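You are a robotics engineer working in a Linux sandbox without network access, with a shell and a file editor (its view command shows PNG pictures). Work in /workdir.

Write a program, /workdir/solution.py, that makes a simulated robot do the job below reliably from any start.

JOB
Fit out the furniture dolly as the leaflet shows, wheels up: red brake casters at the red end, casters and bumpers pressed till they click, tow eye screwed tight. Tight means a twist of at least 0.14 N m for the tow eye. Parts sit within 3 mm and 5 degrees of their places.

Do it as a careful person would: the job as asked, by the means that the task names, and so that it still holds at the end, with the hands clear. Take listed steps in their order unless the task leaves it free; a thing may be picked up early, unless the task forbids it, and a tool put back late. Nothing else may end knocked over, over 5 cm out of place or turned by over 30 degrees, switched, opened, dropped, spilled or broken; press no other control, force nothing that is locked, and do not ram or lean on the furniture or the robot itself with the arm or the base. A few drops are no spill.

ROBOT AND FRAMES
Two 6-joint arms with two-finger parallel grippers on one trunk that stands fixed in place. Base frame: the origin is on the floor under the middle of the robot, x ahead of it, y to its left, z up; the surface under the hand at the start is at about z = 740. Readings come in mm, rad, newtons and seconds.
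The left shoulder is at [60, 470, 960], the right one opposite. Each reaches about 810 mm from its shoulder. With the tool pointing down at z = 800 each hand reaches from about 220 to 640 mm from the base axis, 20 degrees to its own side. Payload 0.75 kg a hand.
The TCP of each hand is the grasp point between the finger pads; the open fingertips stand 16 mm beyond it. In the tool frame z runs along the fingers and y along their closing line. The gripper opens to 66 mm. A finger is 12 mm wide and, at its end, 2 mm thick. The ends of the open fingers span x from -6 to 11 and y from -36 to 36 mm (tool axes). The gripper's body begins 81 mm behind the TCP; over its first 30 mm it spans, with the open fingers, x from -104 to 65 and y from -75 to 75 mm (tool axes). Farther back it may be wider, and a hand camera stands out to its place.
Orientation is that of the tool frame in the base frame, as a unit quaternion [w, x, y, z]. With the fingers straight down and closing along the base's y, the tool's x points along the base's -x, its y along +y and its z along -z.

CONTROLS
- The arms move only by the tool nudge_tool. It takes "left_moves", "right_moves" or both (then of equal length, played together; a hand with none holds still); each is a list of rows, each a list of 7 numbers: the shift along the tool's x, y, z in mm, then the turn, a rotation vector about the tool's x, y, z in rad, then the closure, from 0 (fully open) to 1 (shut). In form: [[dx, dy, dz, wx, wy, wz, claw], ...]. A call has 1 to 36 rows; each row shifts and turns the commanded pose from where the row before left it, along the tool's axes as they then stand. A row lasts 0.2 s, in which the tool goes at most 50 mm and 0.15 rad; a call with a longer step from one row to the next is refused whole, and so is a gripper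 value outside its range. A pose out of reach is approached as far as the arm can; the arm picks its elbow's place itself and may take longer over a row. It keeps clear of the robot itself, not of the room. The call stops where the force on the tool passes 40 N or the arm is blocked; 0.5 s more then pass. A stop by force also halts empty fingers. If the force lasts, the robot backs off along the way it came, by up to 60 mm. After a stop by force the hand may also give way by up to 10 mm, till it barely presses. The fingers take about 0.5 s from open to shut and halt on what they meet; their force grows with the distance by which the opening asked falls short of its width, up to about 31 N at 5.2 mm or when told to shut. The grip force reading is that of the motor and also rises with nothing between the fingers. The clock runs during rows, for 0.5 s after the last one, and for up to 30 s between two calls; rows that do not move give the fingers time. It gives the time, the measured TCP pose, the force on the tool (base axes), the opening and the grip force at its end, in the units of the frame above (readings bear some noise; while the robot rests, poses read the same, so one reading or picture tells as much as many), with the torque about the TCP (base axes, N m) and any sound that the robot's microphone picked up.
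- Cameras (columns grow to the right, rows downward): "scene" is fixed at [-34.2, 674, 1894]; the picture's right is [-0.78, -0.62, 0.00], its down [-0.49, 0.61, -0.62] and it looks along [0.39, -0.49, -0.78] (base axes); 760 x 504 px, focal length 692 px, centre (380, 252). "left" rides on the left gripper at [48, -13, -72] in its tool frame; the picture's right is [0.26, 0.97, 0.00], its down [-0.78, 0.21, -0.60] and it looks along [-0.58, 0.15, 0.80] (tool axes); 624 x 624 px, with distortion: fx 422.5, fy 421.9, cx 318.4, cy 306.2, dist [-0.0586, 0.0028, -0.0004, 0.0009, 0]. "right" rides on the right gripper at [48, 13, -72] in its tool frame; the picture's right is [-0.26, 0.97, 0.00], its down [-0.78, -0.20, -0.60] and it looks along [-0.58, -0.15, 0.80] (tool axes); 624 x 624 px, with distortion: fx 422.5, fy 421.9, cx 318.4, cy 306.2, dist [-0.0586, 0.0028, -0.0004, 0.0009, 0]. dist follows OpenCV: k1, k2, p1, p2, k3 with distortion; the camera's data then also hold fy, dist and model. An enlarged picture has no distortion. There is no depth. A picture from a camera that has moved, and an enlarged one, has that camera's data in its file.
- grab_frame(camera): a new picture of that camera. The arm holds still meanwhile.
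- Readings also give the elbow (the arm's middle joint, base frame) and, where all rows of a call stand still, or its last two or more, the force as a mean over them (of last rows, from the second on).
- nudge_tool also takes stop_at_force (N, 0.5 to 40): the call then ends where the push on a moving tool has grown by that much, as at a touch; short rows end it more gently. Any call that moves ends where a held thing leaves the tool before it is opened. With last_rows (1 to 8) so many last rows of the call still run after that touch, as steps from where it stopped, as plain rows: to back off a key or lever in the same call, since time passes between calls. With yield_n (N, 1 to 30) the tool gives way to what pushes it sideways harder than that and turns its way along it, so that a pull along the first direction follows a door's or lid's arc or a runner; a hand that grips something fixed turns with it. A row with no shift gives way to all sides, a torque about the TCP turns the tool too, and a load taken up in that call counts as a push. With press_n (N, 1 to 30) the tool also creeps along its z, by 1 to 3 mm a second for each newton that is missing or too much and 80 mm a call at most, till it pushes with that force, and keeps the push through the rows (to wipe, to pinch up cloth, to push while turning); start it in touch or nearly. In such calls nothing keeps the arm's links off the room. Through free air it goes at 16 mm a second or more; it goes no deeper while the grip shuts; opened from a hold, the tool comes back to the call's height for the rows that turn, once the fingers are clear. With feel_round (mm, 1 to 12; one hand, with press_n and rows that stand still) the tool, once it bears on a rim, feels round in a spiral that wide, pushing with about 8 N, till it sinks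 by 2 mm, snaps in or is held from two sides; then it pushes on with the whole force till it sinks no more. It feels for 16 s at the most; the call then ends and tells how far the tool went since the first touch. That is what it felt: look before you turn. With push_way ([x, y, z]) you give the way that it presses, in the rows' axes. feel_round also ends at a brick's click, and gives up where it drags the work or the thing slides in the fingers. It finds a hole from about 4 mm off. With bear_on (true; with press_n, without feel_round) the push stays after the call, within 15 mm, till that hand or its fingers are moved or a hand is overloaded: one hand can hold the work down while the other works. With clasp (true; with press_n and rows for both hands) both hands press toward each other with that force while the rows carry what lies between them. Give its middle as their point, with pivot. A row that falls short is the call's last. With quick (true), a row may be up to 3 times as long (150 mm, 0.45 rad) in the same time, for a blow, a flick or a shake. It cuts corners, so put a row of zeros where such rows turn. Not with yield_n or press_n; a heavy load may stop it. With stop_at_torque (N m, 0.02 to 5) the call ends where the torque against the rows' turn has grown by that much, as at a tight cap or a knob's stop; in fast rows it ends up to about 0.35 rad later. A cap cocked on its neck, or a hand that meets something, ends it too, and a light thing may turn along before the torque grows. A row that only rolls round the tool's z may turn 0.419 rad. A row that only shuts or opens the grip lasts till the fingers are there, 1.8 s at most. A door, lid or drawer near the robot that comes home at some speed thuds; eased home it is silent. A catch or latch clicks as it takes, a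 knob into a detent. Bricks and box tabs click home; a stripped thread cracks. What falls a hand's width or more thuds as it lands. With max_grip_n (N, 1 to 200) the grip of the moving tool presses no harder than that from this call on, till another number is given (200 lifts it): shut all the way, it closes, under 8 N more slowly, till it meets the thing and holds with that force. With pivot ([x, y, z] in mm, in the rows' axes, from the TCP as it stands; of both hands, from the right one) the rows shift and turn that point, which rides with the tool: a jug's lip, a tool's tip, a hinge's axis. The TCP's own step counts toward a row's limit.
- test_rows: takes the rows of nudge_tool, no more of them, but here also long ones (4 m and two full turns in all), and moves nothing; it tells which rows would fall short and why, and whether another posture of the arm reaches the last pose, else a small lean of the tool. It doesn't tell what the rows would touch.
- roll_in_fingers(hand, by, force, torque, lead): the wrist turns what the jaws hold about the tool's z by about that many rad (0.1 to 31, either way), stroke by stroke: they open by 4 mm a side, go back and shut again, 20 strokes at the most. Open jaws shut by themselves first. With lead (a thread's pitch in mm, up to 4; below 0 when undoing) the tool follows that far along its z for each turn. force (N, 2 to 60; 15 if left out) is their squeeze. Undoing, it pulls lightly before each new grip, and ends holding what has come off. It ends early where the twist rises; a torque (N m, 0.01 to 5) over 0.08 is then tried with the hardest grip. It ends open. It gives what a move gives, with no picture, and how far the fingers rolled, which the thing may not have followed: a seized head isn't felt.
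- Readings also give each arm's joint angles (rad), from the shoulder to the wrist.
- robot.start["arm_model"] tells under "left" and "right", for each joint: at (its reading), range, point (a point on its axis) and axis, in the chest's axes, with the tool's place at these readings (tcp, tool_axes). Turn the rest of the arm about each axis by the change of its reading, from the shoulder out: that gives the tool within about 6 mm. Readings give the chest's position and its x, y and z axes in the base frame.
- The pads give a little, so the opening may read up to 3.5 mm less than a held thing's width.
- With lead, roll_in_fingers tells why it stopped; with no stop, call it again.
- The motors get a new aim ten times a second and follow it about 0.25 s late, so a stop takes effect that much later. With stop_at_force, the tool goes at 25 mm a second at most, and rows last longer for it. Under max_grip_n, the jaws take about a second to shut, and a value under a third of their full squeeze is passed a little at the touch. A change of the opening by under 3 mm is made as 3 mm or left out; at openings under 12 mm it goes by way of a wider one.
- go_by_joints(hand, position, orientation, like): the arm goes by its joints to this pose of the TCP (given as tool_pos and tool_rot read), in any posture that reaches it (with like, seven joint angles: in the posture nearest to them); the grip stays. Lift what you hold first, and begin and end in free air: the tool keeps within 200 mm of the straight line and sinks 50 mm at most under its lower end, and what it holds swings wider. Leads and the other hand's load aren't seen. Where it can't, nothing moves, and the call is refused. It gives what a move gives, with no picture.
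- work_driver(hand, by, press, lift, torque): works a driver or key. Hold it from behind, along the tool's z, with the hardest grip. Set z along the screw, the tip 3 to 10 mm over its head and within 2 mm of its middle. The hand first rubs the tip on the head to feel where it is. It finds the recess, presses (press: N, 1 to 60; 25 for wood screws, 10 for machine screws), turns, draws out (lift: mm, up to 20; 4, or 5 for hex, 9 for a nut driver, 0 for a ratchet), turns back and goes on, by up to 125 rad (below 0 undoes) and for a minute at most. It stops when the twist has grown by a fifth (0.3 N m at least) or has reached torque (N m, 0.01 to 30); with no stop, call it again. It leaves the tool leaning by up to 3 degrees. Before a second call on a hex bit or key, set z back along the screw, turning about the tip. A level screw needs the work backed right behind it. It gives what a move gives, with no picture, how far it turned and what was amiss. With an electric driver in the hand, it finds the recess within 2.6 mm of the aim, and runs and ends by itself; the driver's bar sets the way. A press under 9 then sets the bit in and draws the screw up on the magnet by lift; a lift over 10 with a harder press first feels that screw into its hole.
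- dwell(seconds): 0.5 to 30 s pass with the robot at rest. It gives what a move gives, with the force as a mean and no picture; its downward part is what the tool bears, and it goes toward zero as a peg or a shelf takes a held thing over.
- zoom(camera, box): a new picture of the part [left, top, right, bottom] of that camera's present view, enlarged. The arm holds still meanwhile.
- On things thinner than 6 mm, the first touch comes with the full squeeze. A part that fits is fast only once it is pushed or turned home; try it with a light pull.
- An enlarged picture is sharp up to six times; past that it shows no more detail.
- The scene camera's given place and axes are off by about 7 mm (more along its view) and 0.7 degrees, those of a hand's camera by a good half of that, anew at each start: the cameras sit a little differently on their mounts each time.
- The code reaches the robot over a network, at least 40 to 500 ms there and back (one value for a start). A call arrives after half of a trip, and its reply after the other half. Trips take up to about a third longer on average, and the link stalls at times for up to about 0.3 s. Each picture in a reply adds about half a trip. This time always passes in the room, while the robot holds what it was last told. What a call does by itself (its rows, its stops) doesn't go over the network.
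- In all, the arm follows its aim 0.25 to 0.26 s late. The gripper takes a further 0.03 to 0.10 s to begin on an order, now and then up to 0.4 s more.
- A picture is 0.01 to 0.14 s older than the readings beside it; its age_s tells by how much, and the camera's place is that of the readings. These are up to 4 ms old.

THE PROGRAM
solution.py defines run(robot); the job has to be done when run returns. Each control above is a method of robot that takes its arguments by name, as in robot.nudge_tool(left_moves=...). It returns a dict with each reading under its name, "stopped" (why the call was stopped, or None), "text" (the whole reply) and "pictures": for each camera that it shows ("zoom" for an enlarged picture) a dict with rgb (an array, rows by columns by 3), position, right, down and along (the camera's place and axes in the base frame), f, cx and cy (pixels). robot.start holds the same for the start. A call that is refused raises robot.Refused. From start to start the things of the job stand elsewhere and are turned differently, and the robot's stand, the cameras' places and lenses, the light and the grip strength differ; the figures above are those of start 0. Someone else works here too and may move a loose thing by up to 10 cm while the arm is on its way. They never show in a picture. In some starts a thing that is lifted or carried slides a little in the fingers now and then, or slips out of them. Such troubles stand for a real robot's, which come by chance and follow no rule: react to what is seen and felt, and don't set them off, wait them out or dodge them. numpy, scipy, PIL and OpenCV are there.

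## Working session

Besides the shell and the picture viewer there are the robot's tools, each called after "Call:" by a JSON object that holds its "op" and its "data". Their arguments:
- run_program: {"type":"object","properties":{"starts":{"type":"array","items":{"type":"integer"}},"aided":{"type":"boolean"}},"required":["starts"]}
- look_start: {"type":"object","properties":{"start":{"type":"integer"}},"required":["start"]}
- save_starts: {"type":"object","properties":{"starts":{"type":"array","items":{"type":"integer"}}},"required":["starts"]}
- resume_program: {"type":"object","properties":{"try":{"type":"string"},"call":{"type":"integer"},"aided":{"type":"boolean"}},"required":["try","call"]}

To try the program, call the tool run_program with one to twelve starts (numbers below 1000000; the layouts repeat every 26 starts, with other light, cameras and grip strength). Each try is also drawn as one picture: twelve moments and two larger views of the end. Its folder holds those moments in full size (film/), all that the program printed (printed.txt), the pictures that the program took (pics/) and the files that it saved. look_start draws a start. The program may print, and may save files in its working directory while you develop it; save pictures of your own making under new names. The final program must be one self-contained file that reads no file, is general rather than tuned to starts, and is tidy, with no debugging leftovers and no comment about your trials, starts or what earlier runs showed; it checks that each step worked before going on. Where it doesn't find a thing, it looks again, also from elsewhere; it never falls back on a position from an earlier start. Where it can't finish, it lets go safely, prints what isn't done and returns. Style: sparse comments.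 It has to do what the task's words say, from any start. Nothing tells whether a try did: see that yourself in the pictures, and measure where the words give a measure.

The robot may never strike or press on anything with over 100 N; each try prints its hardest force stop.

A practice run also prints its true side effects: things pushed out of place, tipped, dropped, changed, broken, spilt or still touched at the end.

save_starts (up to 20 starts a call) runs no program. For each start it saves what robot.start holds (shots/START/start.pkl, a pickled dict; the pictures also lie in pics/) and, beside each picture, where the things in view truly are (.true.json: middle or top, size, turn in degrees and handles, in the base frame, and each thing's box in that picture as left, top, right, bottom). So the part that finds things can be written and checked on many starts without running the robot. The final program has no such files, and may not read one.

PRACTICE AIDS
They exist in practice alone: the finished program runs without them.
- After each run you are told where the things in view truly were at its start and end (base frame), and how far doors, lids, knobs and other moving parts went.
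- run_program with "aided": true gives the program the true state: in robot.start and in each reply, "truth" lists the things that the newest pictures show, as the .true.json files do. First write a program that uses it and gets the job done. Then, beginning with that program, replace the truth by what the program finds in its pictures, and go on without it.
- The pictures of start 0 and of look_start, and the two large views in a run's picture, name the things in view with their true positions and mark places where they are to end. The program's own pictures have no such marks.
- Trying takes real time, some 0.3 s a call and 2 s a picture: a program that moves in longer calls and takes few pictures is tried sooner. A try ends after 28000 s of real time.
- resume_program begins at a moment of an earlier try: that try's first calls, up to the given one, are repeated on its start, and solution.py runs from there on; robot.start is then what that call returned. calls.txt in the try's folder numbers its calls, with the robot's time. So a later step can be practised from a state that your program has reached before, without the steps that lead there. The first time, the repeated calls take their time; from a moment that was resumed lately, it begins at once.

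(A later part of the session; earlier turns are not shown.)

```bash
cd /workdir; cat src/h_plan.py
```

```text
# ---------------------------------------------------------------- ways to hold a part and to bring it to its place

PINCH = vec(3, 0, 11)                      # where the fingertips hold a part, in the tool's axes
FACES = 6.3                                # the opening on the faces of the eye's ring
GAPE = 24.0                                # how much wider than a part the fingers open for it
RELAY, HANDOVER, TOO_HARD = 3.0, 4.0, 40.0
CARE = {"eye": 7, "plain caster": 1.5, "brake caster": 1.5}       # a stretched arm is too unsteady for fine work
TWIST = 24                                 # degrees by which a bushing is turned to ease it in
OTHER = {"left": "right", "right": "left"}
SIDE = {"left": 1, "right": -1}


def stacked(poses):
    return np.array([pose.R for pose in poses]), np.array([pose.p for pose in poses])


def composed(outer, inner):
    (Ra, pa), (Rb, pb) = outer, inner
    return Ra[:, None] @ Rb, pa[:, None] + pb @ np.swapaxes(Ra, 1, 2)


def sprinkled(solids, spacing):
    ends = np.concatenate([solid.ends for solid in solids])
    points = np.concatenate([np.linspace(a, b, 2 + int(norm(b - a) / spacing)) for a, b in ends])
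    return points[np.unique(np.round(points / (0.4 * spacing)), axis=0, return_index=True)[1]]


@functools.lru_cache(None)
def part_points(kind):
    return sprinkled(SHAPES[kind], 20)


@functools.lru_cache(None)
def hand_points(opening):
    return sprinkled(finger_shapes(opening), 16), sprinkled(carriage_shapes(opening) + PALM, 32)


class Grip:
    """The tool's pose in the axes of the part that it holds."""

    def __init__(self, tool, width, cost=0.0, mounts=0, swivels=False, gape=None):
        """`mounts` is the greatest lean of the hand, in degrees, at which this grip may fit the part."""
        self.tool, self.width, self.cost, self.mounts, self.swivels = tool, width, cost, mounts, swivels
        self.gape = gape or min(round(width + GAPE), OPENING)
        lean = math.atan2(-tool.R[2, 0], -tool.R[2, 2]) / DEG
        # The camera sees a part's tip best when it is on the lower side of a leaning hand.
        self.mount_cost = max(15 - lean, 0) / 35 + (max(abs(lean) - 30, 0) / 14) ** 2 if -tool.R[2, 2] > math.cos(mounts * DEG) else np.inf

    def slid(self, tool):
        return Grip(tool, self.width, self.cost, self.mounts, self.swivels, self.gape)

    def narrowed(self):
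        return Grip(self.tool, self.width, self.cost + 1.5, self.mounts, self.swivels, round(self.width + 11))


def pinches(centre, closing, approach, angles, width, cost=0.0, pinch=PINCH, **uses):
    grips = []
    for angle, y in itertools.product(angles, (closing, -closing)):
        z = turn(closing * angle * DEG) @ approach
        R = np.stack([np.cross(y, z), y, z], 1)
        grips.append(Grip(Pose(centre - R @ pinch, R), width, cost, **uses))
    return grips


def both_ways(*angles):
    return sorted({sign * angle for angle in angles for sign in (1, -1)})


ROUND = [turn(EZ * angle * DEG) @ EX for angle in range(0, 180, 20)]
# With the wheel on the camera's side a caster hides its stem, so those grips cost more.
CASTER_GRIPS = ([Grip(grip.tool, 25.3, 0.5 * (grip.tool.R[0, 0] > 0), mounts=62)
                 for grip in pinches(vec(2, 0, 24), EY, -EZ, both_ways(0, 15, 28, 38, 46, 54), 25.3)]
                + pinches(AXLE, EY, -EZ, (0, 20, 35, 50, 65), 25.3, 0.5)
                + pinches(vec(0, 0, -11), EX, EZ, both_ways(45, 60, 75), 9.0, 0.5)
                + [grip for roll in (-22, 0, 22) for z, angle, cost in ((-15, 90, 0.8), (-21, 110, 1.6)) for grip in
                   pinches(EZ * z, turn(EZ * roll * DEG) @ EX, EZ, both_ways(angle), 9.0, cost + abs(roll) / 25)]
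                + [grip for angle in (-30, 0, 30) for grip in pinches(AXLE, turn(EY * angle * DEG) @ EX, turn(EY * angle * DEG) @ EZ,
                                                                      both_ways(55, 90, 110, 130), 49.0, 1.0, swivels=True)])
GRIPS = {"plain caster": CASTER_GRIPS, "brake caster": CASTER_GRIPS,
         "bushing": [grip for way in ROUND for grip in pinches(vec(0, 0, 6), way, -EZ, both_ways(0, 18, 30, 42, 52), 26.5, mounts=62)
                     + pinches(vec(0, 0, 5), way, -EZ, both_ways(90, 135), 26.5, 1.0)],
         "bumper": (pinches(vec(0, 0, 15), EX, -EZ, both_ways(0, 15, 28, 38, 46, 54), 33.0, mounts=62)
                    + pinches(vec(0, 0, 13), EX, -EZ, both_ways(135), 33.0, 1.0)
                    + pinches(vec(0, 0, 13), EZ, EX, both_ways(0, 45, 135) + [180], 26.0, 1.0)),
         "eye": (pinches(-EZ * EYE_SHANK, EY, -EZ, [0], FACES, pinch=EZ * 32.5, mounts=11, gape=44)
                 + pinches(-EZ * EYE_SHANK, EY, -EZ, both_ways(5), FACES, 1.0, EZ * 33.0, mounts=11, gape=44)
                 + pinches(-EZ * EYE_SHANK, EY, -EZ, both_ways(9), FACES, 2.2, EZ * 33.5, mounts=11, gape=44)
                 + pinches(vec(0, 0, RING), EX, -EZ, both_ways(0, 25, 42, 54, 66), 33.2, 4.0)
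                 + [grip for angle in (-35, 0, 35) for grip in pinches(vec(0, 0, RING), turn(EY * angle * DEG) @ EX, turn(EY * angle * DEG) @ -EZ,
                                                                       both_ways(66 if angle else 78, 90, 112), 33.2, 5.0, swivels=True)])}


def at_work(grips):
    """The grips as the hand stands when it fits the part: however it took the eye's faces, it turns it plumb."""
    return [GRIPS["eye"][0] if grip.width == FACES else grip for grip in grips]


class Relief:
    """The heights of all that a hand must keep clear of."""

    def __init__(self, heights):
        self.heights = heights
        # For the fingers, then for the hand's body: heights widened by a margin, and the cost of dipping into them.
        self.levels = [[(heights - 3, np.inf), (widened(heights, 3) - 3, 2.0), (widened(heights, 9) - 3, 0.5)],
                       [(widened(heights, 6) + 3, np.inf), (widened(heights, 9) + 9, 2.0), (widened(heights, 18) + 16, 0.5)]]

    def crowding(self, R, p, groups):
        cost = np.zeros(len(p))
        for points, levels in zip(groups, self.levels):
            at = (R.reshape(-1, 3) @ points.T).reshape(len(p), 3, -1).swapaxes(1, 2) + p[:, None]
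            cells = cells_of(at)
            cost += np.max([np.where((at[..., 2] < heights[cells]).any(1), price, 0) for heights, price in levels], 0)
        return cost

    def cost(self, arm, poses, grips, lift=35, margin=0.1, care=1):
        """How awkward each grip is at each pose of a part, and a little above it."""
        R, p = composed(stacked(poses), stacked([grip.tool for grip in grips]))
        cost = care * np.maximum(arm.strain(R, p, margin), arm.strain(R, p + lift * EZ, margin) - 0.5) + [grip.cost for grip in grips]
        cost[np.outer([abs(pose.R[2, 1]) < 0.95 for pose in poses], [grip.swivels for grip in grips])] = np.inf
        gapes = np.array([grip.gape for grip in grips])
        for gape in set(gapes):
            tried = np.isfinite(cost) & (gapes == gape)
            if tried.any():
                cost[tried] += self.crowding(R[tried], p[tried], hand_points(gape))
        return cost


def clashes(grips, others):
    """The cost of two hands holding one part at once, for each pair of grips, as they come and go."""
    def reaching(held, coming):
        clouds = [grip.tool @ np.concatenate([np.concatenate(hand_points(opening)) - back * EZ for opening, back in
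                                              ((round(grip.width), 0), (grip.gape, 0), (grip.gape, 25))]) for grip in coming]
        starts, cloud = np.cumsum([0] + [len(points) for points in clouds[:-1]]), np.concatenate(clouds)
        room = []
        for grip in held:
            points = grip.tool.inv() @ cloud
            gaps = [solid.distance(points) * (1 if k < 2 else 0.45) for k, solid in enumerate(hand_shapes(grip.width))]
            room.append(np.minimum.reduceat(np.min(gaps, 0), starts))
        return np.array(room)

    room = np.minimum(reaching(grips, others), reaching(others, grips).T)
    return np.where(room > 5, np.maximum(11 - room, 0) / 3, np.inf)


@functools.lru_cache(None)
def caster_clashes(grips):
    """A caster held by its wheel swings, so it is neither given nor taken that way."""
    firm = [[k for k, grip in enumerate(some) if not grip.swivels] for some in (grips, CASTER_GRIPS)]
    cost = np.full((len(grips), len(CASTER_GRIPS)), np.inf)
    if firm[0]:
        cost[np.ix_(*firm)] = clashes([grips[k] for k in firm[0]], [CASTER_GRIPS[k] for k in firm[1]])
    return cost


MEETING_TURNS = Rotation.random(900, random_state=1).as_matrix()


class Route:
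    """The cheapest way of a part to any of some poses: at once, set down to be taken anew, or from hand to hand."""

    def __init__(self, world, thing, goals, mounting=True, holding=None):
        self.world, self.thing, self.goals, self.mounting, self.arms = world, thing, goals, mounting, world.body.arms
        self.relief = Relief(world.heights(thing))
        self.grips = GRIPS[thing.kind] + [holding] * bool(holding)
        extra = [grip.mount_cost for grip in self.grips] if mounting else world.hazard(thing, stacked(goals)[1])[:, None]
        grips = at_work(self.grips) if mounting else self.grips
        care = CARE.get(thing.kind, 1) if mounting else 1
        self.direct = {hand: self.relief.cost(arm, goals, grips, care=care) + extra for hand, arm in self.arms.items()}
        if mounting and thing.kind == "bushing":           # the arm must be free to twist it on to a neighbouring goal
            self.direct = {hand: np.maximum(cost, np.minimum(np.roll(cost, 1, 0), np.roll(cost, -1, 0)) - 0.5)
                           for hand, cost in self.direct.items()}
        self.to_go = {hand: self.direct[hand].min(0) for hand in HANDS}
        self.rests, self.meetings = [], []

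    def widen(self, cost):
        if cost < RELAY or self.rests or self.meetings:
            return self
        self.rests = self.world.rests(self.thing, self.goals[0].p, self.mounting)
        if self.rests:
            self.resting = {hand: self.relief.cost(arm, self.rests, self.grips) for hand, arm in self.arms.items()}
            self.relay = RELAY + self.world.hazard(self.thing, stacked(self.rests)[1])
        if self.thing.kind in CASTERS:
            self.meetings = [Pose((self.world.front + 95, 0, TABLE + 150), R) for R in MEETING_TURNS]
            pointing = composed(stacked(self.meetings), stacked([grip.tool for grip in self.grips]))[0][..., 1, 2]
            self.meeting = {hand: self.relief.cost(arm, self.meetings, self.grips) + 8 * np.maximum(SIDE[hand] * pointing + 0.2, 0)
                            for hand, arm in self.arms.items()}
            self.clash = caster_clashes(tuple(CASTER_GRIPS))
            if len(self.grips) > len(CASTER_GRIPS):
                self.clash = np.pad(np.vstack([self.clash, caster_clashes((self.grips[-1],))]), ((0, 0), (0, 1)), constant_values=np.inf)
        for _ in range(3):
            self.to_go = {hand: np.min([cost.min(0) for cost in self.ways(hand).values()], 0) for hand in HANDS}
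        return self

    def ways(self, hand):
        ways, usual = {"goal": self.direct[hand]}, slice(len(GRIPS[self.thing.kind]))
        if self.rests:
            onward = np.min([(self.resting[taker] + self.to_go[taker])[:, usual].min(1) for taker in HANDS], 0)
            ways["rest"] = self.resting[hand] + (onward + self.relay)[:, None]
        if self.meetings:
            onward = self.meeting[OTHER[hand]] + self.to_go[OTHER[hand]]
            ways["hand over"] = self.meeting[hand] + HANDOVER + np.stack(
                [(onward[:, np.isfinite(row)] + row[np.isfinite(row)]).min(1, initial=np.inf) for row in self.clash], 1)
        return ways

    def first(self):
        """The cost from where the part lies, and the hand and grip to take it by."""
        return self.widen(self.taking()[0]).taking()

    def taking(self):
        grips, pose = self.grips + [grip.narrowed() for grip in self.grips], self.world.borne_up(self.thing)
        costs = np.array([self.relief.cost(self.arms[hand], [pose], grips, margin=0.04)[0] + np.tile(self.to_go[hand], 2) for hand in HANDS])
        for hand, tool in self.thing.failed:
            costs[HANDS.index(hand)] += [2.5 * (norm(rotvec(tool.T @ (pose @ grip.tool).R)) < 0.3) for grip in grips]
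        hand, grip = np.unravel_index(costs.argmin(), costs.shape)
        return costs.min(), HANDS[hand], grips[grip]

    def next(self, hand):
        """The cost from the grip held now, the step to take, the part's pose at it and the other hand's grip."""
        self.widen(self.direct[hand][:, -1].min())
        step, costs = min(((step, costs[:, -1]) for step, costs in self.ways(hand).items()), key=lambda way: way[1].min())
        k, taken = costs.argmin(), None
        if step == "hand over":
            taken = self.grips[(self.meeting[OTHER[hand]][k] + self.to_go[OTHER[hand]] + self.clash[-1]).argmin()]
        return costs[k], step, {"goal": self.goals, "rest": self.rests, "hand over": self.meetings}[step][k], taken


# ---------------------------------------------------------------- the places on the frame, and moving the frame into reach

class Seat:
    def __init__(self, kind, point, name):
        self.kind, self.point, self.name, self.thing, self.tries = kind, point, name, None, 0
        self.poses = spun(Pose(point), 180 if kind == "bumper" else TWIST)

    def goals(self, frame):
        return [frame @ pose for pose in self.poses]

    def holds(self, thing, frame):
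        return norm((thing.pose.p - frame @ self.point)[:2]) < 9 and tilt_of(thing.pose.R) < 20 * DEG


class Hole:
    """A pose for a part in the frame or a block, which goes along with what is learnt of them."""

    def __init__(self, world, pose):
        self.body, self.block = world.body, world.block_under(pose.p)
        self.local = self.carrier.inv() @ pose

    @property
    def carrier(self):
        return flat(*self.block.pose.p[:2], self.block.pose.yaw, self.block.pose.p[2]) if self.block else self.body.frame

    @property
    def pose(self):
        return self.carrier @ self.local


def leaflet_steps():
    ends = {-1: "plain", 1: "red"}
    return [[Seat("bumper", vec(PIN_X * end, 0, BAR_TOP), f"the bumper at the {ends[end]} end") for end in ends],
            [Seat("eye", INSERT, "the tow eye")],
            [Seat("bushing", socket, f"a bushing at the {ends[np.sign(socket[0])]} end") for socket in SOCKETS],
            *[[Seat(kind, socket + FLANGE * EZ, f"a {kind} at the {ends[end]} end") for socket in SOCKETS if socket[0] * end > 0]
              for end, kind in ((-1, "plain caster"), (1, "brake caster"))]]


def reach_cost(arm, seat, frames):
    grips = at_work(grip for grip in GRIPS[seat.kind] if np.isfinite(grip.mount_cost))
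    if seat.kind == "bumper":
        R, p = composed(frames, stacked([Pose(seat.point) @ grip.tool for grip in grips]))
        return (arm.strain(R, p + 20 * EZ) + [grip.mount_cost for grip in grips]).min(1)
    radii = np.arange(200.0, 900.0, 10)
    grips = [grip for grip in grips if abs(grip.tool.R[0, 1]) > 0.99] if seat.kind == "bushing" else grips
    yaws = (np.arange(4) * 90 + TWIST / 2) * DEG
    poses = [flat(*(arm.shoulder[:2] + (r, 0)), yaw, TABLE + seat.point[2] + 20) for r in radii for yaw in yaws]
    cost = arm.strain(*composed(stacked(poses), stacked([grip.tool for grip in grips]))) * CARE.get(seat.kind, 1)
    cost += [grip.mount_cost for grip in grips]
    places = frames[1] + frames[0] @ seat.point
    table = np.minimum(cost.reshape(len(radii), -1).min(1), TOO_HARD)
    return np.interp(np.linalg.norm((places - arm.shoulder)[:, :2], axis=1), radii, table)


RAIL_GRIPS = [grip for x in range(-105, 106, 35) for y in (-82.5, 82.5)
              for grip in pinches(vec(x, y, RAIL_TOP - 8), EY, -EZ, both_ways(0, 16, 32, 44), 54.0, 0.5 * (abs(x) > 80))]
FOOTPRINT = vec(170, 110)


def frame_stack(places):
    return turns(EZ, places[..., 2]), np.concatenate([places[..., :2], np.full(places.shape[:-1] + (1,), TABLE)], -1)


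def room_beside(places, points):
    R, p = frame_stack(places)
    local = (points - p[..., None, :2]) @ R[..., :2, :2]
    return (np.abs(local) - FOOTPRINT).max(-1).min(-1)


def borne(world, frames, point):
    return (frames[1] + frames[0] @ point)[..., 0] > world.front + 12


class Shift:
    def __init__(self, path, in_the_way):
        self.path, self.in_the_way, self.grips = [flat(*place) for place in path], in_the_way, {}

    def swept(self):
        return widened(heights_of([([box(*zip(-FOOTPRINT, FOOTPRINT), (0, 1), "wood")], pose) for pose in self.path]), 12) > TABLE

    def find_grips(self, world):
        scene = [(SHAPES[thing.kind], thing.pose) for thing in world.things if not thing.body and thing not in self.in_the_way]
        around = Relief(np.maximum(heights_of(scene), world.backdrop()))
        carried = Relief(heights_of(world.scene()[:1] + [(SHAPES[thing.kind], thing.pose) for thing in world.things if thing.body]))
        carried.levels[0] = [(heights - 20 * (heights < TABLE + RAIL_TOP), price) for heights, price in carried.levels[0]]
        costs = {hand: np.maximum(around.cost(arm, self.path[::3], RAIL_GRIPS).max(0), carried.cost(arm, self.path[:1], RAIL_GRIPS)[0])
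                 for hand, arm in world.body.arms.items()}
        options = {hand: [k for k in np.argsort(costs[hand])[:30] if costs[hand][k] < 6] for hand in HANDS}
        if not all(options.values()):
            return np.inf
        left, right = ([RAIL_GRIPS[k] for k in options[hand]] for hand in HANDS)
        apart = np.array([[(self.path[0].R @ (a.tool @ PINCH - b.tool @ PINCH)) for b in right] for a in left])
        total = costs["left"][options["left"], None] + costs["right"][options["right"]] + clashes(left, right) * 3
        total += np.where(apart[..., 1] > 100, np.maximum(200 - np.linalg.norm(apart, axis=2), 0) / 40, np.inf)
        a, b = np.unravel_index(total.argmin(), total.shape)
        self.grips = {"left": left[a], "right": right[b]}
        return total.min()


def shifts_for(world, seat, later):
    """Slides of the frame that bring a seat into reach, and the later ones too if may be; the best first."""
    here, arms = world.body.state[Body.SLOTS["frame"]], world.body.arms
    moves = np.array(list(itertools.product(np.arange(-225, 81, 15), np.arange(-180, 181, 15), np.arange(-42, 43, 7) * DEG)))
    places = here + moves
    frames = frame_stack(places)
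    margin = 35 * np.abs(np.sin(places[:, 2]))
    steady = np.all([borne(world, (frames[0], frames[1] - margin[:, None] * EX), vec(x, 0, 0)) for x in (-100, 100)], 0)
    keep = steady & borne(world, frames, seat.point) & (places[:, 0] < max(here[0] + 1, 480))
    moves, places = moves[keep], places[keep]
    frames = frame_stack(places)

    def need(seat):
        parts = [thing.pose.p for thing in world.loose(seat.kind)]
        price = 3 * RELAY if seat.kind == "eye" else RELAY
        detour = {hand: price * all(norm(point - arm.shoulder) > 740 for point in parts) for hand, arm in arms.items()}
        cost = np.min([reach_cost(arm, seat, frames) + detour[hand] for hand, arm in arms.items()], 0)
        return np.where(borne(world, frames, seat.point), cost, np.inf)

    cost = 1.5 * need(seat) + sum(np.minimum(need(other), 9) * (0.7 if other.kind in ("bumper", "eye") else 0.35) for other in later)
    cost += np.linalg.norm(moves * (1, 1, 200), axis=1) / 120 + 4 * (np.abs(wrap(places[:, 2] - world.first_yaw)) > 28.5 * DEG)
    keep = np.argsort(cost)[:2500]
    keep = keep[cost[keep] < 2 * TOO_HARD]
    # The frame goes straight, or first toward the robot and then sideways and round.
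    share = np.linspace(0, 1, 7)[:, None]
    legs = np.array([np.tile(share, 3), np.clip(np.hstack([2 * share, 2 * share - 1, 2 * share - 1]), 0, 1)])
    paths = (here + moves[keep, None, None] * legs).reshape(-1, len(share), 3)
    cost = (cost[keep, None] + (0, 0.3)).ravel()
    blocking = {}
    for thing in world.things:
        if not thing.body and norm(thing.pose.p[:2] - here[:2]) < 520:
            points = (thing.pose @ part_points(thing.kind))[:, :2]
            points = points if thing.kind in FIXTURES else points[ConvexHull(points).vertices]
            room = room_beside(paths, points)
            blocking[thing] = room.min(1) < min(10, room[0, 0] - 1)
            cost += np.where(blocking[thing], RELAY if thing.kind in ("bushing", "bumper") else np.inf, 0)
    offered = []
    for k in np.argsort(cost):
        if np.isfinite(cost[k]) and all(norm((paths[k, -1] - place) * (1, 1, 200)) > 32 for place in offered):
            offered.append(paths[k, -1])
            yield Shift(paths[k], [thing for thing in blocking if blocking[thing][k]])
```

```bash
cd /workdir; cat src/i_eyes.py
```

```text
# ---------------------------------------------------------------- moving about and looking

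WAIT = {hand: Pose((290, 440 * side, 960), downward(0)) for hand, side in SIDE.items()}
PARK = {hand: Pose((236, 618 * side, 1000), downward(40 * DEG * side)) for hand, side in SIDE.items()}
# Places of the left hand, with its yaw and tilt, from which the table is first looked over; the right one's mirror them.
SURVEY = [(420, 320, 1040, 0, -30), (540, 320, 1000, -90, -30), (460, 320, 1040, -120, -30), (500, 130, 900, -130, 0),
          (500, 80, 1000, -30, 15), (380, 120, 930, -20, 0), (400, 60, 960, 0, 15), (370, 0, 900, 50, 12), (340, 200, 1040, 90, -30)]
GOOD_SCORE = {"bushing": 0.52, "plain caster": 0.52, "brake caster": 0.52, "caster block": 0.5, "tray": 0.5}


def good(kind, fit):
    return fit.score > GOOD_SCORE.get(kind, 0.6) and fit.count > 20


def weight_of(fit):
    return fit.count * fit.score ** 2


class Looker:
    def __init__(self, robot):
        self.body = Body(robot)
        self.arms, self.world = self.body.arms, World(self.body)
        self.loads = {}                    # for a hand that holds a part: the part and the grip
        self.last_seen = None              # where a part has just gone missing
        self.calibrated = dict.fromkeys(("scene", *HANDS), 0)

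    def carried(self, hand):
        return self.loads[hand][0] if hand in self.loads else None

    def way_to(self, arm, goal):
        """Poses that lead up, across and down to a goal, clear of the table's things and the other hand."""
        points = np.concatenate(hand_points(OPENING))
        if arm.name in self.loads:
            thing, grip = self.loads[arm.name]
            points = np.concatenate([points, grip.tool.inv() @ part_points(thing.kind)])
        start, other = arm.tool, self.arms[OTHER[arm.name]].tool.p
        level = max(start.p[2], goal.p[2])
        ends = [Pose((*pose.p[:2], level), pose.R) for pose in (start, goal)]
        beside = [pose.moved(EY * SIDE[arm.name] * 100 * (norm(pose.p - other) < 300)) for pose in ends]
        if norm(goal.p - start.p) < 30 and norm(rotvec(start.R.T @ goal.R)) < 0.2:
            return [goal]
        heights = widened(self.world.heights(self.carried(arm.name)), 21)
        path = [arm.tool_at(q) for q in arm.line(*map(arm.solve, beside))] + ends + beside
        cloud = np.concatenate([pose @ points for pose in path])
        rise = np.clip((heights[cells_of(cloud)] + 20 - cloud[:, 2]).max(), 0, 140)
        way = [start]
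        for pose in [pose.moved(EZ * rise) for pose in (ends[0], *beside, ends[1])]:
            way += [pose] * bool(norm(gap(pose, way[-1]) * (1, 1, 1, 100, 100, 100)) > 6)
        return way[1:] + [goal]

    def travel(self, arm, goal, opening=None):
        if opening is not None:
            arm.claw = 1 - opening / OPENING
        self.body.follow({arm: self.way_to(arm, goal)})

    def send(self, places, hands=HANDS):
        routes = {self.arms[hand]: self.way_to(self.arms[hand], places[hand]) for hand in hands
                  if norm(self.arms[hand].tool.p - places[hand].p) > 40}
        if routes:
            self.body.follow(routes)

    def make_room_for(self, arm):
        other = self.arms[OTHER[arm.name]]
        if other.tool.p[1] * SIDE[other.name] < 400:
            self.send(WAIT, [other.name])

    def overlook(self, arm, point, distance=200, like=None):
        like, mount = arm.tool.R if like is None else like, arm.mount()
        sight = mount.p + distance * mount.R @ unit(vec(0, -0.16, 1))
        attitudes = [downward(yaw * DEG, tilt * DEG) for yaw in range(0, 360, 15) for tilt in (-30, -15, 0, 15, 30)]
        views = [Grip(Pose(-R @ sight, R), OPENING, norm(rotvec(R.T @ like)) / 2 + max((R @ unit(sight - mount.p))[2] + 0.85, 0) * 5)
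                 for R in attitudes]
        cost = Relief(self.world.heights() + 18).cost(arm, [Pose(point)], views, lift=0)[0]
        if not np.isfinite(cost.min()):
            if distance > 400:
                raise Trouble("a place is out of sight")
            return self.overlook(arm, point, distance + 60, like)
        self.make_room_for(arm)
        self.travel(arm, Pose(point) @ views[cost.argmin()].tool, OPENING)
        return self.body.photo(arm.name)

    def nearer_arm(self, point):
        return min(self.arms.values(), key=lambda arm: norm(point - arm.shoulder))

    def surroundings(self, picture, without=None):
        held = {thing: (SHAPES[thing.kind], (picture.tool if hand == picture.camera else self.arms[hand].tool) @ grip.tool.inv())
                for hand, (thing, grip) in self.loads.items()}
        things = [(thing, held.get(thing) or (SHAPES[thing.kind], thing.pose)) for thing in self.world.things if thing is not without]
        return [shape for _, shape in things if picture.camera == "scene" or norm(shape[1].p - picture.pose.p) < 450]

    def see_frame(self, picture, shift=4.0, tilt=1.0):
        """Learn from the frame in a picture; tells whether it is seen."""
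        body, others = self.body, self.surroundings(picture)
        frame, doubt = body.frame, np.sqrt(np.diag(body.cov)[Body.SLOTS["frame"]])
        cov = about(spread(shift, tilt), frame.p - picture.pose.p) + spread((doubt[0], doubt[1], 0), 0, doubt[2] / DEG)
        distance = (picture.pose.p[2] - TABLE - RAIL_TOP) * 1.2
        radius = np.clip(picture.f[0] * (1.5 * (shift + doubt[0]) / distance + tilt * DEG), 20, 110)
        spins = (0, -1, 1) if tilt > 2 or doubt[2] > 1.5 * DEG else (0,)
        guesses = [frame.turned(turn(EZ * spin * max(doubt[2], 3 * DEG))) for spin in spins]
        fit = locate(picture, SHAPES["frame"], guesses, cov, radius, others, tries=1 + len(spins))
        fit = refine(picture, SHAPES["frame"], fit.pose, cov, others, prior=frame, reaches=(4, 3, 2.5))
        if fit.score < 0.42 or fit.count < 45:
            return False
        noise = about(spread(0.5, 0.15), frame.p - picture.pose.p) if picture.camera != "scene" else spread(0.5, 0.15)
        for _ in range(2):
            state, cov, surprise = body.learn(picture, fit, lambda state: flat(*state[Body.SLOTS["frame"]]), noise)
            if surprise < 30:
                break
            body.doubt_frame(6, 2)
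        body.accept(state, cov)
        body.aim(picture)
        return True

    def check_frame(self, picture, doubt=1.0):
        """The same from close by, where the hand's place beside the frame is what counts."""
        self.body.doubt_arm(self.arms[picture.camera], doubt)
        self.body.doubt_frame(doubt / 2, doubt / 5)
        return self.see_frame(picture) or self.see_frame(picture, 12, 2.5)

    def see(self, picture, thing, play, pose=None, cov=None):
        pose, others = pose or thing.pose, self.world.scene()[:1] + self.surroundings(picture, thing)
        spins = range(-20, 21, 5) if thing.kind == "eye" else (0,) if play < 10 or thing.kind == "bushing" else (0, -12, 12)
        if thing.kind in CASTERS and tilt_of(pose.R) > 20 * DEG:
            spins = (0, -5, 5) if play < 10 else range(-15, 16, 5)
        guesses = [pose.turned(turn(EZ * spin * DEG), pose @ LOOKS[thing.kind].patch) for spin in spins]
        if thing.kind == "eye":
            return find_eye(picture, guesses, play, others, cov)
        radius = np.clip(picture.f[0] * play / norm(pose.p - picture.pose.p), 12, 70)
        if cov is None and LOOKS[thing.kind].leans(pose):
            foot = min(pose @ LOOKS[thing.kind].corners, key=lambda corner: corner[2])
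            guesses = [guess.moved(EZ * (TABLE - foot[2]) * (foot[2] < TABLE + 12)) for guess in guesses]
            cov = about(spread((play / 2, play / 2, 2), 6, 7), pose.p - foot)
        elif cov is None:
            cov = spread((play / 2, play / 2, 2), 0.5 if thing.kind in FIXTURES else 2.5, 7)
        return locate(picture, SHAPES[thing.kind], guesses, cov, radius, others, tries=max(len(guesses) - 2, 2))

    def see_block(self, picture, block):
        fit = self.see(picture, block, 14)
        if not good(block.kind, fit):
            evidence = Evidence(picture, self.world.scene(block))
            for found in evidence.search(block.kind, lambda points: np.linalg.norm(points - block.pose.p, axis=-1) < 160, 2):
                fit = found if quality(block.kind, found) > 0.7 and found.score > fit.score + 0.1 else fit
            if fit.pose.R[:, 0] @ block.pose.R[:, 0] < 0:
                fit.pose = fit.pose.turned(turn(EZ * math.pi))
        return fit

    def review(self, picture):
        for thing in self.world.loose(*FIXTURES) + self.world.loose(*PARTS):
            in_view = picture.has_in_view(thing.middle, 35) and norm(thing.middle - picture.pose.p) < 340
            if in_view and thing not in map(self.carried, HANDS):
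                fit = self.see_block(picture, thing) if thing.kind in FIXTURES[:2] else self.see(picture, thing, 14)
                if good(thing.kind, fit):
                    self.world.settle(thing, fit.pose)

    def confirm(self, picture, thing):
        """Make sure of where a part lies. One that is not there, nor close by, counts as missing from now on."""
        world = self.world
        best = max((self.see(picture, thing, 18, pose) for pose in look_alikes(thing.kind, thing.pose)), key=weight_of)
        # A part on its side looks much alike in several poses, so all of them are tried.
        if not good(thing.kind, best) or tilt_of(thing.pose.R) > 30 * DEG and best.score < 0.85:
            world.things.remove(thing)
            for find in world.finds(picture, [thing.kind]) + world.finds(picture, [thing.kind], True):
                close = norm(find.fit.pose.p - thing.pose.p) < (60 if good(thing.kind, best) else 200)
                if close and find.quality > 0.5 and find.fit.score > best.score + 0.03:
                    twins = [self.see(picture, thing, 9, pose) for pose in look_alikes(thing.kind, find.fit.pose)[1:]]
                    best = max([find.fit] + twins, key=weight_of)
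            if not good(thing.kind, best) and not (best.score > 0.43 and norm(best.pose.p - thing.pose.p) < 9):
                world.refuted.append((thing.kind, thing.pose.p))
                self.last_seen = thing.middle
                raise Trouble(f"the {thing.kind} is not where it was")
            world.things.append(thing)
        world.settle(thing, best.pose)

    def belief(self, find, views):
        """How sure a find is once the sharpest pictures of its place are asked, and the pose that they bear out best."""
        views = sorted((view for view in views if view is find.evidence.picture or view.has_in_view(find.middle, 15)),
                       key=lambda view: norm(find.middle - view.pose.p) / view.f[0])[:6]
        for view in views:
            if view not in find.checks:
                find.checks[view] = [self.see(view, Thing(find.kind, pose), 9) for pose in look_alikes(find.kind, find.fit.pose)]
        fits = max(zip(*map(find.checks.get, views)), key=lambda fits: sum(map(weight_of, fits)))
        agreeing = [fit for fit in fits if norm(Thing(find.kind, fit.pose).middle - find.middle) < 9 + 5 * (find.kind in FIXTURES)]
        scores = [min(fit.score / FULL_SCORE.get(find.kind, 1), 1) * (1 if fit in agreeing else 0.6) for fit in fits]
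        support = np.mean((sorted(scores, reverse=True) + [0.6] * 3)[:4])
        return 0.35 * min(find.quality, 1) + 0.65 * support, max(agreeing, key=weight_of, default=find.fit).pose

    def take_in(self, pool, views, bar):
        """Accept finds, the surest first; what one explains no longer counts for another."""
        world = self.world
        while True:
            pool[:] = [find for find in pool if find.quality > 0.3 and world.has_room_for(find)]
            belief, pose, find = max(((*self.belief(find, views), find) for find in pool), key=lambda it: it[0], default=(0, 0, 0))
            if belief < bar:
                return
            pool.remove(find)
            world.things.append(Thing(find.kind, pose))
            world.settle(world.things[-1], pose)
            for evidence in {other.evidence for other in pool}:
                evidence.explain(find.kind, pose)
            for other in pool:
                if norm(other.middle - find.middle) < 150:
                    other.fit.merit, other.checks = min(other.fit.merit, other.evidence.match(other.kind, other.fit.pose, 1.5)[0]), {}

    def gather(self, pictures, views, pool, *stages):
        for kinds, odd, picture in itertools.product(stages, (False, True), pictures):
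            pool += self.world.finds(picture, kinds, odd)
            self.take_in(pool, views, 0.74)

    def scene_views(self):
        self.send(PARK)
        pictures = [self.body.photo("scene")]
        for ys in ((-480, -140), (-170, 170), (140, 480)):
            pixels = pictures[0].project(np.array(list(itertools.product((250, 730), ys, (TABLE, TABLE + 60)))))
            low, high = np.maximum(pixels.min(0), 0), np.minimum(pixels.max(0), pictures[0].size)
            if (high - low).min() > 30:
                pictures.append(self.body.photo("scene", (*low, *high)))
        return pictures

    def sweep(self, unsure=()):
        """Pictures of the whole table by all cameras; a hand whose camera's mount is unsure calibrates it on the way."""
        pictures, unsure = self.scene_views(), set(unsure)
        for (hand, side), (x, y, z, yaw, tilt) in itertools.product(SIDE.items(), SURVEY):
            self.make_room_for(self.arms[hand])
            self.travel(self.arms[hand], Pose((x, y * side, max(z, 990 * (hand in self.loads))), downward(yaw * side * DEG, tilt * DEG)))
            if hand in unsure and self.body.calibrate_mount(self.body.photo(hand)).score > 0.4:
                unsure.remove(hand)
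            pictures.append(self.body.photo(hand))
        return pictures

    def find_frame(self, pictures):
        body = self.body
        fits = [fit for picture in pictures for fit in Evidence(picture, []).search("frame", self.world.inside, 2)]
        groups = [[other for other in fits if norm(gap(other.pose, fit.pose) * (1, 1, 1, 230, 230, 230)) < 70] for fit in fits]
        group = max(groups, key=lambda group: sum(fit.rank for fit in group), default=[])
        if all(quality("frame", fit) < 0.55 for fit in group):
            raise Lost("the frame is nowhere to be seen")
        mean = np.average([gap(fit.pose, group[0].pose) for fit in group], 0, [fit.rank ** 2 for fit in group])
        body.reset_frame(stepped(group[0].pose, mean), 25, 2)
        body.doubt_scene()
        shown = {picture: picture.has_in_view(body.frame @ part_points("frame")).mean() for picture in pictures}
        for picture in sorted(pictures, key=lambda picture: (picture.camera == "scene", -shown[picture])):
            if shown[picture] > 0.15:
                body.aim(picture)
                doubt = (10, 0.8) if picture.camera == "scene" else (10, 4) if self.calibrated[picture.camera] < 2 else (6, 2.5)
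                self.calibrated[picture.camera] += self.see_frame(picture, *doubt)
        for picture in pictures:
            body.aim(picture)

    def find_anew(self):
        pictures = self.sweep()
        self.find_frame(pictures)
        for picture in pictures:
            self.review(picture)

    def look_over(self, points):
        for point in points:
            with contextlib.suppress(Trouble):
                yield self.overlook(self.nearer_arm(point), point, 270)

    def search(self, kinds, views, pool):
        world = self.world

        def rounds():
            yield from ([picture] for picture in self.look_over([self.last_seen] * (self.last_seen is not None)))
            if not any(view.camera == "scene" for view in views):
                yield self.scene_views()[1:]
            hints = []
            for find in sorted(pool, key=lambda find: -self.belief(find, views)[0]):
                hints += [find.middle] * all(norm(find.middle - hint) > 60 for hint in hints)
            side = np.mean([-1 if kind in CASTERS else 1 for kind in world.missing(kinds)])
            grid = [vec(x, y, TABLE) for y in (-300, -150, 0, 150, 300, 440, -440) for x in (360, 510, 660)]
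            for picture in self.look_over(hints[:4] + sorted(grid, key=lambda point: abs(point[1] - 280 * side))):
                yield [picture]

        for pictures in rounds() if world.missing(kinds) else ():
            for picture in pictures:
                self.review(picture)
            views += pictures
            self.gather(pictures, views, pool, *([kind for kind in stage if kind in kinds] for stage in (PLAIN, FAINT)))
            if not world.missing(kinds):
                break
        else:
            self.take_in(pool, views, 0.62)
        self.last_seen = None

    def survey(self):
        body, world = self.body, self.world
        unsure = [hand for hand in HANDS if body.calibrate_mount(body.develop(hand, body.first_pictures[hand])).score < 0.4]
        pictures = self.sweep(unsure)
        self.find_frame(pictures)
        world.first_yaw = body.frame.yaw
        views, pool = [picture for picture in pictures[1:] if self.calibrated[picture.camera]], []
        self.gather(views, views, pool, FIXTURES[:1], FIXTURES[1:], PLAIN)
        world.map_table(views, 130)
        self.gather(views, views, pool, FAINT)
        world.leeway = np.inf
        self.search(PARTS, views, pool)
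        world.map_table(views, 70)

    def check_load(self, arm, picture):
        """Fit the held part in the fingers; tells whether it has slid much."""
        thing, grip = self.loads[arm.name]
        if arm.opening < grip.width - 4.5:
            raise Trouble(f"the {thing.kind} has slipped")
        if grip.width == FACES:
            return False                   # held by its faces, the eye shows too little of itself
        shape, others = SHAPES[thing.kind], self.world.scene()[:1] + self.surroundings(picture, thing)
        expected, pinch, axes = picture.tool @ grip.tool.inv(), picture.tool @ PINCH, picture.tool.R
        backdrop = "table" if unit(pinch - picture.pose.p)[2] < -0.6 else None
        free = 20 if grip.swivels else 4 if thing.kind == "eye" else 1.2
        best, merit, sure = Fit(expected), 0.0, 0.64 if thing.kind in CASTERS else 0.72
        for shift, pitch, pitches in ((1.5, 3, (0,)), (3, 5, (0, -7, 7)), (6, 12, range(-35, 36, 7))):
            cov = about(spread((shift, 0.6, shift), (free, pitch, free), axes=axes), expected.p - pinch)
            guesses = [expected.turned(turn(axes[:, 1] * angle * DEG), pinch) for angle in pitches]
            if thing.kind == "eye":
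                fit = find_eye(picture, guesses, 1.5 * shift, others, cov)
            else:
                fit = locate(picture, shape, guesses, cov, 8 * shift, others, backdrop, tries=1 + len(pitches) // 3)
            # Between the pads a part can slide and swing, but not move across them; a great change needs good grounds.
            across = (fit.pose @ (expected.inv() @ pinch) - pinch) @ axes[:, 1]
            grounds = fit.score - min(0.013 * norm(gap(fit.pose, expected) * (1, 1, 1, 45, 45, 45)), 0.15)
            if abs(across) < 2.2 and grounds > merit + 0.02:
                best, merit = fit, grounds
            if best.score > sure:
                break
        if merit < sure - 0.35:
            return False
        self.loads[arm.name] = thing, grip.slid(best.pose.inv() @ picture.tool)
        change = gap(best.pose, expected)
        return norm(change[:3]) > 7 or norm(np.cross(change[3:], expected.R[:, 2])) > 10 * DEG
```

```bash
cd /workdir; cat src/k_job.py; cat /tmp/d1.py
```

```text
# ---------------------------------------------------------------- the job

LEEWAY = 44.0                              # mm by which a block may end out of its place


    """A part is nowhere to be found."""


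class Job(Fitter):
    def __init__(self, robot):
        super().__init__(robot)
        self.steps = leaflet_steps()

    def open_seats(self):
        return [seat for step in self.steps for seat in step if not seat.thing]

    def bring(self, thing, goals, finish, mounting=True):
        """Carry a part to one of the poses that `goals` gives and do `finish` there."""
        if thing not in map(self.carried, HANDS) and self.loads:
            self.empty_hands()
        for _ in range(9):
            if not self.loads:
                self.take(thing, goals, mounting)
            hand = next(iter(self.loads))
            arm = self.arms[hand]
            cost, step, pose, taken = Route(self.world, thing, goals(), mounting, self.loads[hand][1]).next(hand)
            if not np.isfinite(cost):
                break
            self.make_room_for(arm)
            with contextlib.suppress(Slid):
                if step == "goal":
                    return finish(arm, pose)
                if step == "rest":
                    self.set_down(arm, pose)
                else:
                    self.hand_over(arm, pose, taken)
        raise Trouble(f"there is no way for the {thing.kind}")

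    def cheapest(self, seat):
        frame = self.body.frame
        things = self.world.loose(seat.kind)
        begun = [thing for thing in things if seat.holds(thing, frame)]
        things = [thing for thing in things if thing in map(self.carried, HANDS)] or begun or things
        routes = [Route(self.world, thing, seat.goals(frame)) for thing in things]
        costs = [route.taking()[0] for route in routes]
        if min(costs) > RELAY + 1:
            costs = [route.first()[0] for route in routes]
        return min(costs) if borne(self.world, stacked([frame]), seat.point)[0] else np.inf, routes[np.argmin(costs)].thing

    def clear_away(self, things, area):
        world = self.world
        for thing in things:
            places = world.on_table(thing, avoid=area, count=30)
            places += [pose for hole in world.holes(thing.kind) if world.block_under(hole) and not area[cells_of(hole)]
                       for pose in spun(Pose(hole), 30)]
            if not places:
                raise Trouble("there is no room on the table")
            self.bring(thing, lambda: places, self.set_down, mounting=False)

    def draw_near(self, eye):
        """Where no hand can hold the eye plumb, draw its block a little nearer by it; tells whether that was done."""
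        world, shoulder = self.world, self.nearer_arm(eye.pose.p).shoulder
        block, toward = world.block_under(eye.pose.p), (shoulder - eye.pose.p) * (1, 1, 0)
        if not block or norm(toward) < 592 or norm(block.pose.p - block.home.p) > LEEWAY - 12:
            return False
        way = unit(toward) * min(norm(toward) - 560, LEEWAY - norm(block.pose.p - block.home.p))
        swept = widened(heights_of([(SHAPES[block.kind], block.pose.moved(way * share)) for share in (0.5, 1)]), 12) > TABLE
        self.clear_away([thing for thing in world.loose("bushing", "bumper") if not thing.body and not world.block_under(thing.pose.p)
                         and swept[cells_of(thing.pose @ part_points(thing.kind))].any()], swept)

        def goals():
            """The ring ends in line with the arm, so that the fingers may lean as they take its faces."""
            poses = [eye.pose.moved(way).turned(turn(EZ * angle * DEG)) for angle in range(-75, 76, 5)]
            return [pose for pose in poses if abs(pose.R[:, 0] @ unit(way)) > math.cos(27 * DEG)]

        arm = self.grasp(eye, goals, False)
        start, poses = self.held_pose(arm), goals()
        end = poses[Relief(world.heights(eye)).cost(arm, poses, [self.loads[arm.name][1].narrowed()], 0).argmin()]
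        end, grip = Pose(start.p + way, turn(EZ * (end.yaw - eye.pose.yaw)) @ start.R), self.loads[arm.name][1]
        path = [arm.solve(start.toward(end, share) @ grip.tool) for share in np.linspace(0, 1, 17)[1:]]
        self.push_along(arm, end, path, 0)
        world.settle(block, block.pose.moved((self.held_pose(arm).p - start.p) * (1, 1, 0)))
        self.let_go(arm, flat(*eye.pose.p[:2], self.held_pose(arm).yaw, eye.pose.p[2]))
        eye.failed.clear()
        return True

    def shift_frame(self, seat, cost):
        """Move the frame if that makes a seat much easier to fill; tells whether it did."""
        body, world, slot = self.body, self.world, Body.SLOTS["frame"]
        here = body.state[slot].copy()
        for shift in itertools.islice(shifts_for(world, seat, [other for other in self.open_seats() if other is not seat]), 24):
            if shift.find_grips(world) > 10:
                continue
            body.state[slot] = (*shift.path[-1].p[:2], shift.path[-1].yaw)
            gain = min(cost, TOO_HARD) - self.cheapest(seat)[0] - RELAY * (1 + len(shift.in_the_way))
            body.state[slot] = here
            if gain > 0:
                self.clear_away(shift.in_the_way, shift.swept())
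                self.slide_frame(shift)
                return True
        return False

    def next_seat(self, step):
        """The farthest seat first, so that nothing is in the way; of the bumpers the nearer, before the frame is moved."""
        def distance(seat):
            parts = self.world.loose(seat.kind)
            arms = [self.nearer_arm(thing.middle) for thing in parts]
            return min(norm(self.body.frame @ seat.point - arm.shoulder) for arm in arms)

        return (min if step[0].kind == "bumper" else max)((seat for seat in step if not seat.thing), key=distance)

    def fill_one(self, step):
        kind = step[0].kind
        if self.last_seen is not None:
            self.search(PARTS, [], [])
        for _ in range(2):
            if not self.world.loose(kind):
                self.search([kind], [], [])
        if not self.world.loose(kind):
            raise Gone(f"no {kind} is to be found")
        seat = self.next_seat(step)
        cost, thing = self.cheapest(seat)
        if not self.loads and (kind == "eye" and self.draw_near(thing) or cost > 7.5 and self.shift_frame(seat, cost)):
            return
        if not borne(self.world, stacked([self.body.frame]), seat.point)[0]:
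            raise Trouble("the frame overhangs the table")
        fit = {"bushing": self.drop_in, "eye": self.screw_in}.get(kind, self.press_home)

        def goals():
            return seat.goals(self.body.frame)

        # A part that already stands in its seat is worked on there, but taken out every third time.
        begun = not self.loads and seat.holds(thing, self.body.frame)
        seat.tries += begun
        if begun and kind == "eye":
            done = self.screw_on(thing, seat)
        elif begun and seat.tries % 3:
            done = fit(self.grasp(thing, goals, False), max(goals(), key=lambda goal: np.trace(goal.R.T @ thing.pose.R)), seat)
        else:
            done = self.bring(thing, goals, lambda arm, goal: fit(arm, goal, seat))
        if done:
            seat.thing, thing.fitted = thing, True
            thing.place(flat(*seat.point[:2], (self.body.frame.inv() @ thing.pose).yaw, seat.point[2]), self.body)

    def come_up(self):
        body = self.body
        for hand, (thing, grip) in list(self.loads.items()):
            arm = self.arms[hand]
            body.play({arm: arm.still(2)})
            if arm.opening < grip.width - 4.5:
                self.last_seen = self.held_pose(arm).p * (1, 1, 0) + EZ * TABLE
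                self.world.things.remove(thing)
                del self.loads[hand]
            elif arm.tool.p[2] < 870:
                self.lift(arm, 35)
        free = [arm for hand, arm in self.arms.items() if hand not in self.loads]
        body.follow({arm: [arm.tool.moved(EZ * np.clip(890 - arm.tool.p[2], 0, 60))] for arm in free})
        body.grip(OPENING, *free)

    def empty_hands(self):
        self.come_up()
        for hand in list(self.loads):
            self.lay_down(self.arms[hand])

    def lay_down(self, arm):
        thing, grip = self.loads[arm.name]
        stances = LOOKS[thing.kind].stances[thing.kind in CASTERS:] + [resting(thing.kind, -self.held_pose(arm).R[2])]
        relief = Relief(self.world.heights(thing))
        back = [thing.pose] * bool(not thing.body or self.world.in_hole(thing, thing.pose))
        for poses in itertools.chain([back], (self.world.on_table(thing, [stance], arms=[arm]) for stance in stances)):
            cost = relief.cost(arm, poses, [grip.narrowed()])[:, 0] if poses else [np.inf]
            if np.isfinite(min(cost)):
                self.make_room_for(arm)
                with contextlib.suppress(Trouble):
                    return self.set_down(arm, poses[np.argmin(cost)])
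                if not self.loads or arm.opening < grip.width - 4.5:
                    break
                self.lift(arm, 35)
        raise Trouble(f"the {thing.kind} cannot be put down")

    def work(self):
        try:
            self.survey()
        except Trouble:
            self.come_up()
            self.survey()
        for step in self.steps:
            for _ in range(6 + 4 * len(step)):
                if all(seat.thing for seat in step):
                    break
                try:
                    self.fill_one(step)
                except Trouble as trouble:
                    self.recover(trouble)
            if not all(seat.thing for seat in step):
                return

    def recover(self, trouble):
        for _ in range(3):
            try:
                if isinstance(trouble, Lost):
                    self.come_up()
                    self.find_anew()
                    trouble = None
                return self.empty_hands()
            except Lost as lost:
                trouble = lost
            except Trouble:
                continue

    def withdraw(self):
        """End with empty hands, clear of the work. A part for which no place is found is lowered where it is."""
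        with contextlib.suppress(Trouble):
            self.empty_hands()
        for arm in [self.arms[hand] for hand in self.loads]:
            held = self.held_pose(arm)
            with contextlib.suppress(Trouble):
                self.feel_down(arm, Pose((*held.p[:2], TABLE), held.R), 0, gently=True)
            self.let_go(arm, self.held_pose(arm))
        self.send(WAIT)


def run(robot):
    job = Job(robot)
    try:
        job.work()
    except (Trouble, Gone) as trouble:
        print("Stopped:", trouble)
    with contextlib.suppress(Trouble):
        job.withdraw()
    left = [seat.name for seat in job.open_seats()]
    print("Not done: " + "; ".join(left) if left else "The dolly is fitted out.")
exec(open('/workdir/tools/dev.py').read()); exec(open('/workdir/tools/rp.py').read())
import sys
def drawmap(job,name,extra=[]):
    w=job.world; H=w.heights()-TABLE
    img=cv2.applyColorMap(np.clip(H*2.5,0,255).astype(np.uint8),cv2.COLORMAP_JET)
    img[w.clear&(H<1)]=(90,90,90)
    for p in extra: cv2.circle(img,tuple(int(v) for v in cells_of(np.array(p,float))[::-1]),5,(255,255,255),1)
    cv2.imwrite(name,cv2.resize(img[::-1,::-1],None,fx=1.6,fy=1.6,interpolation=cv2.INTER_NEAREST))
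```

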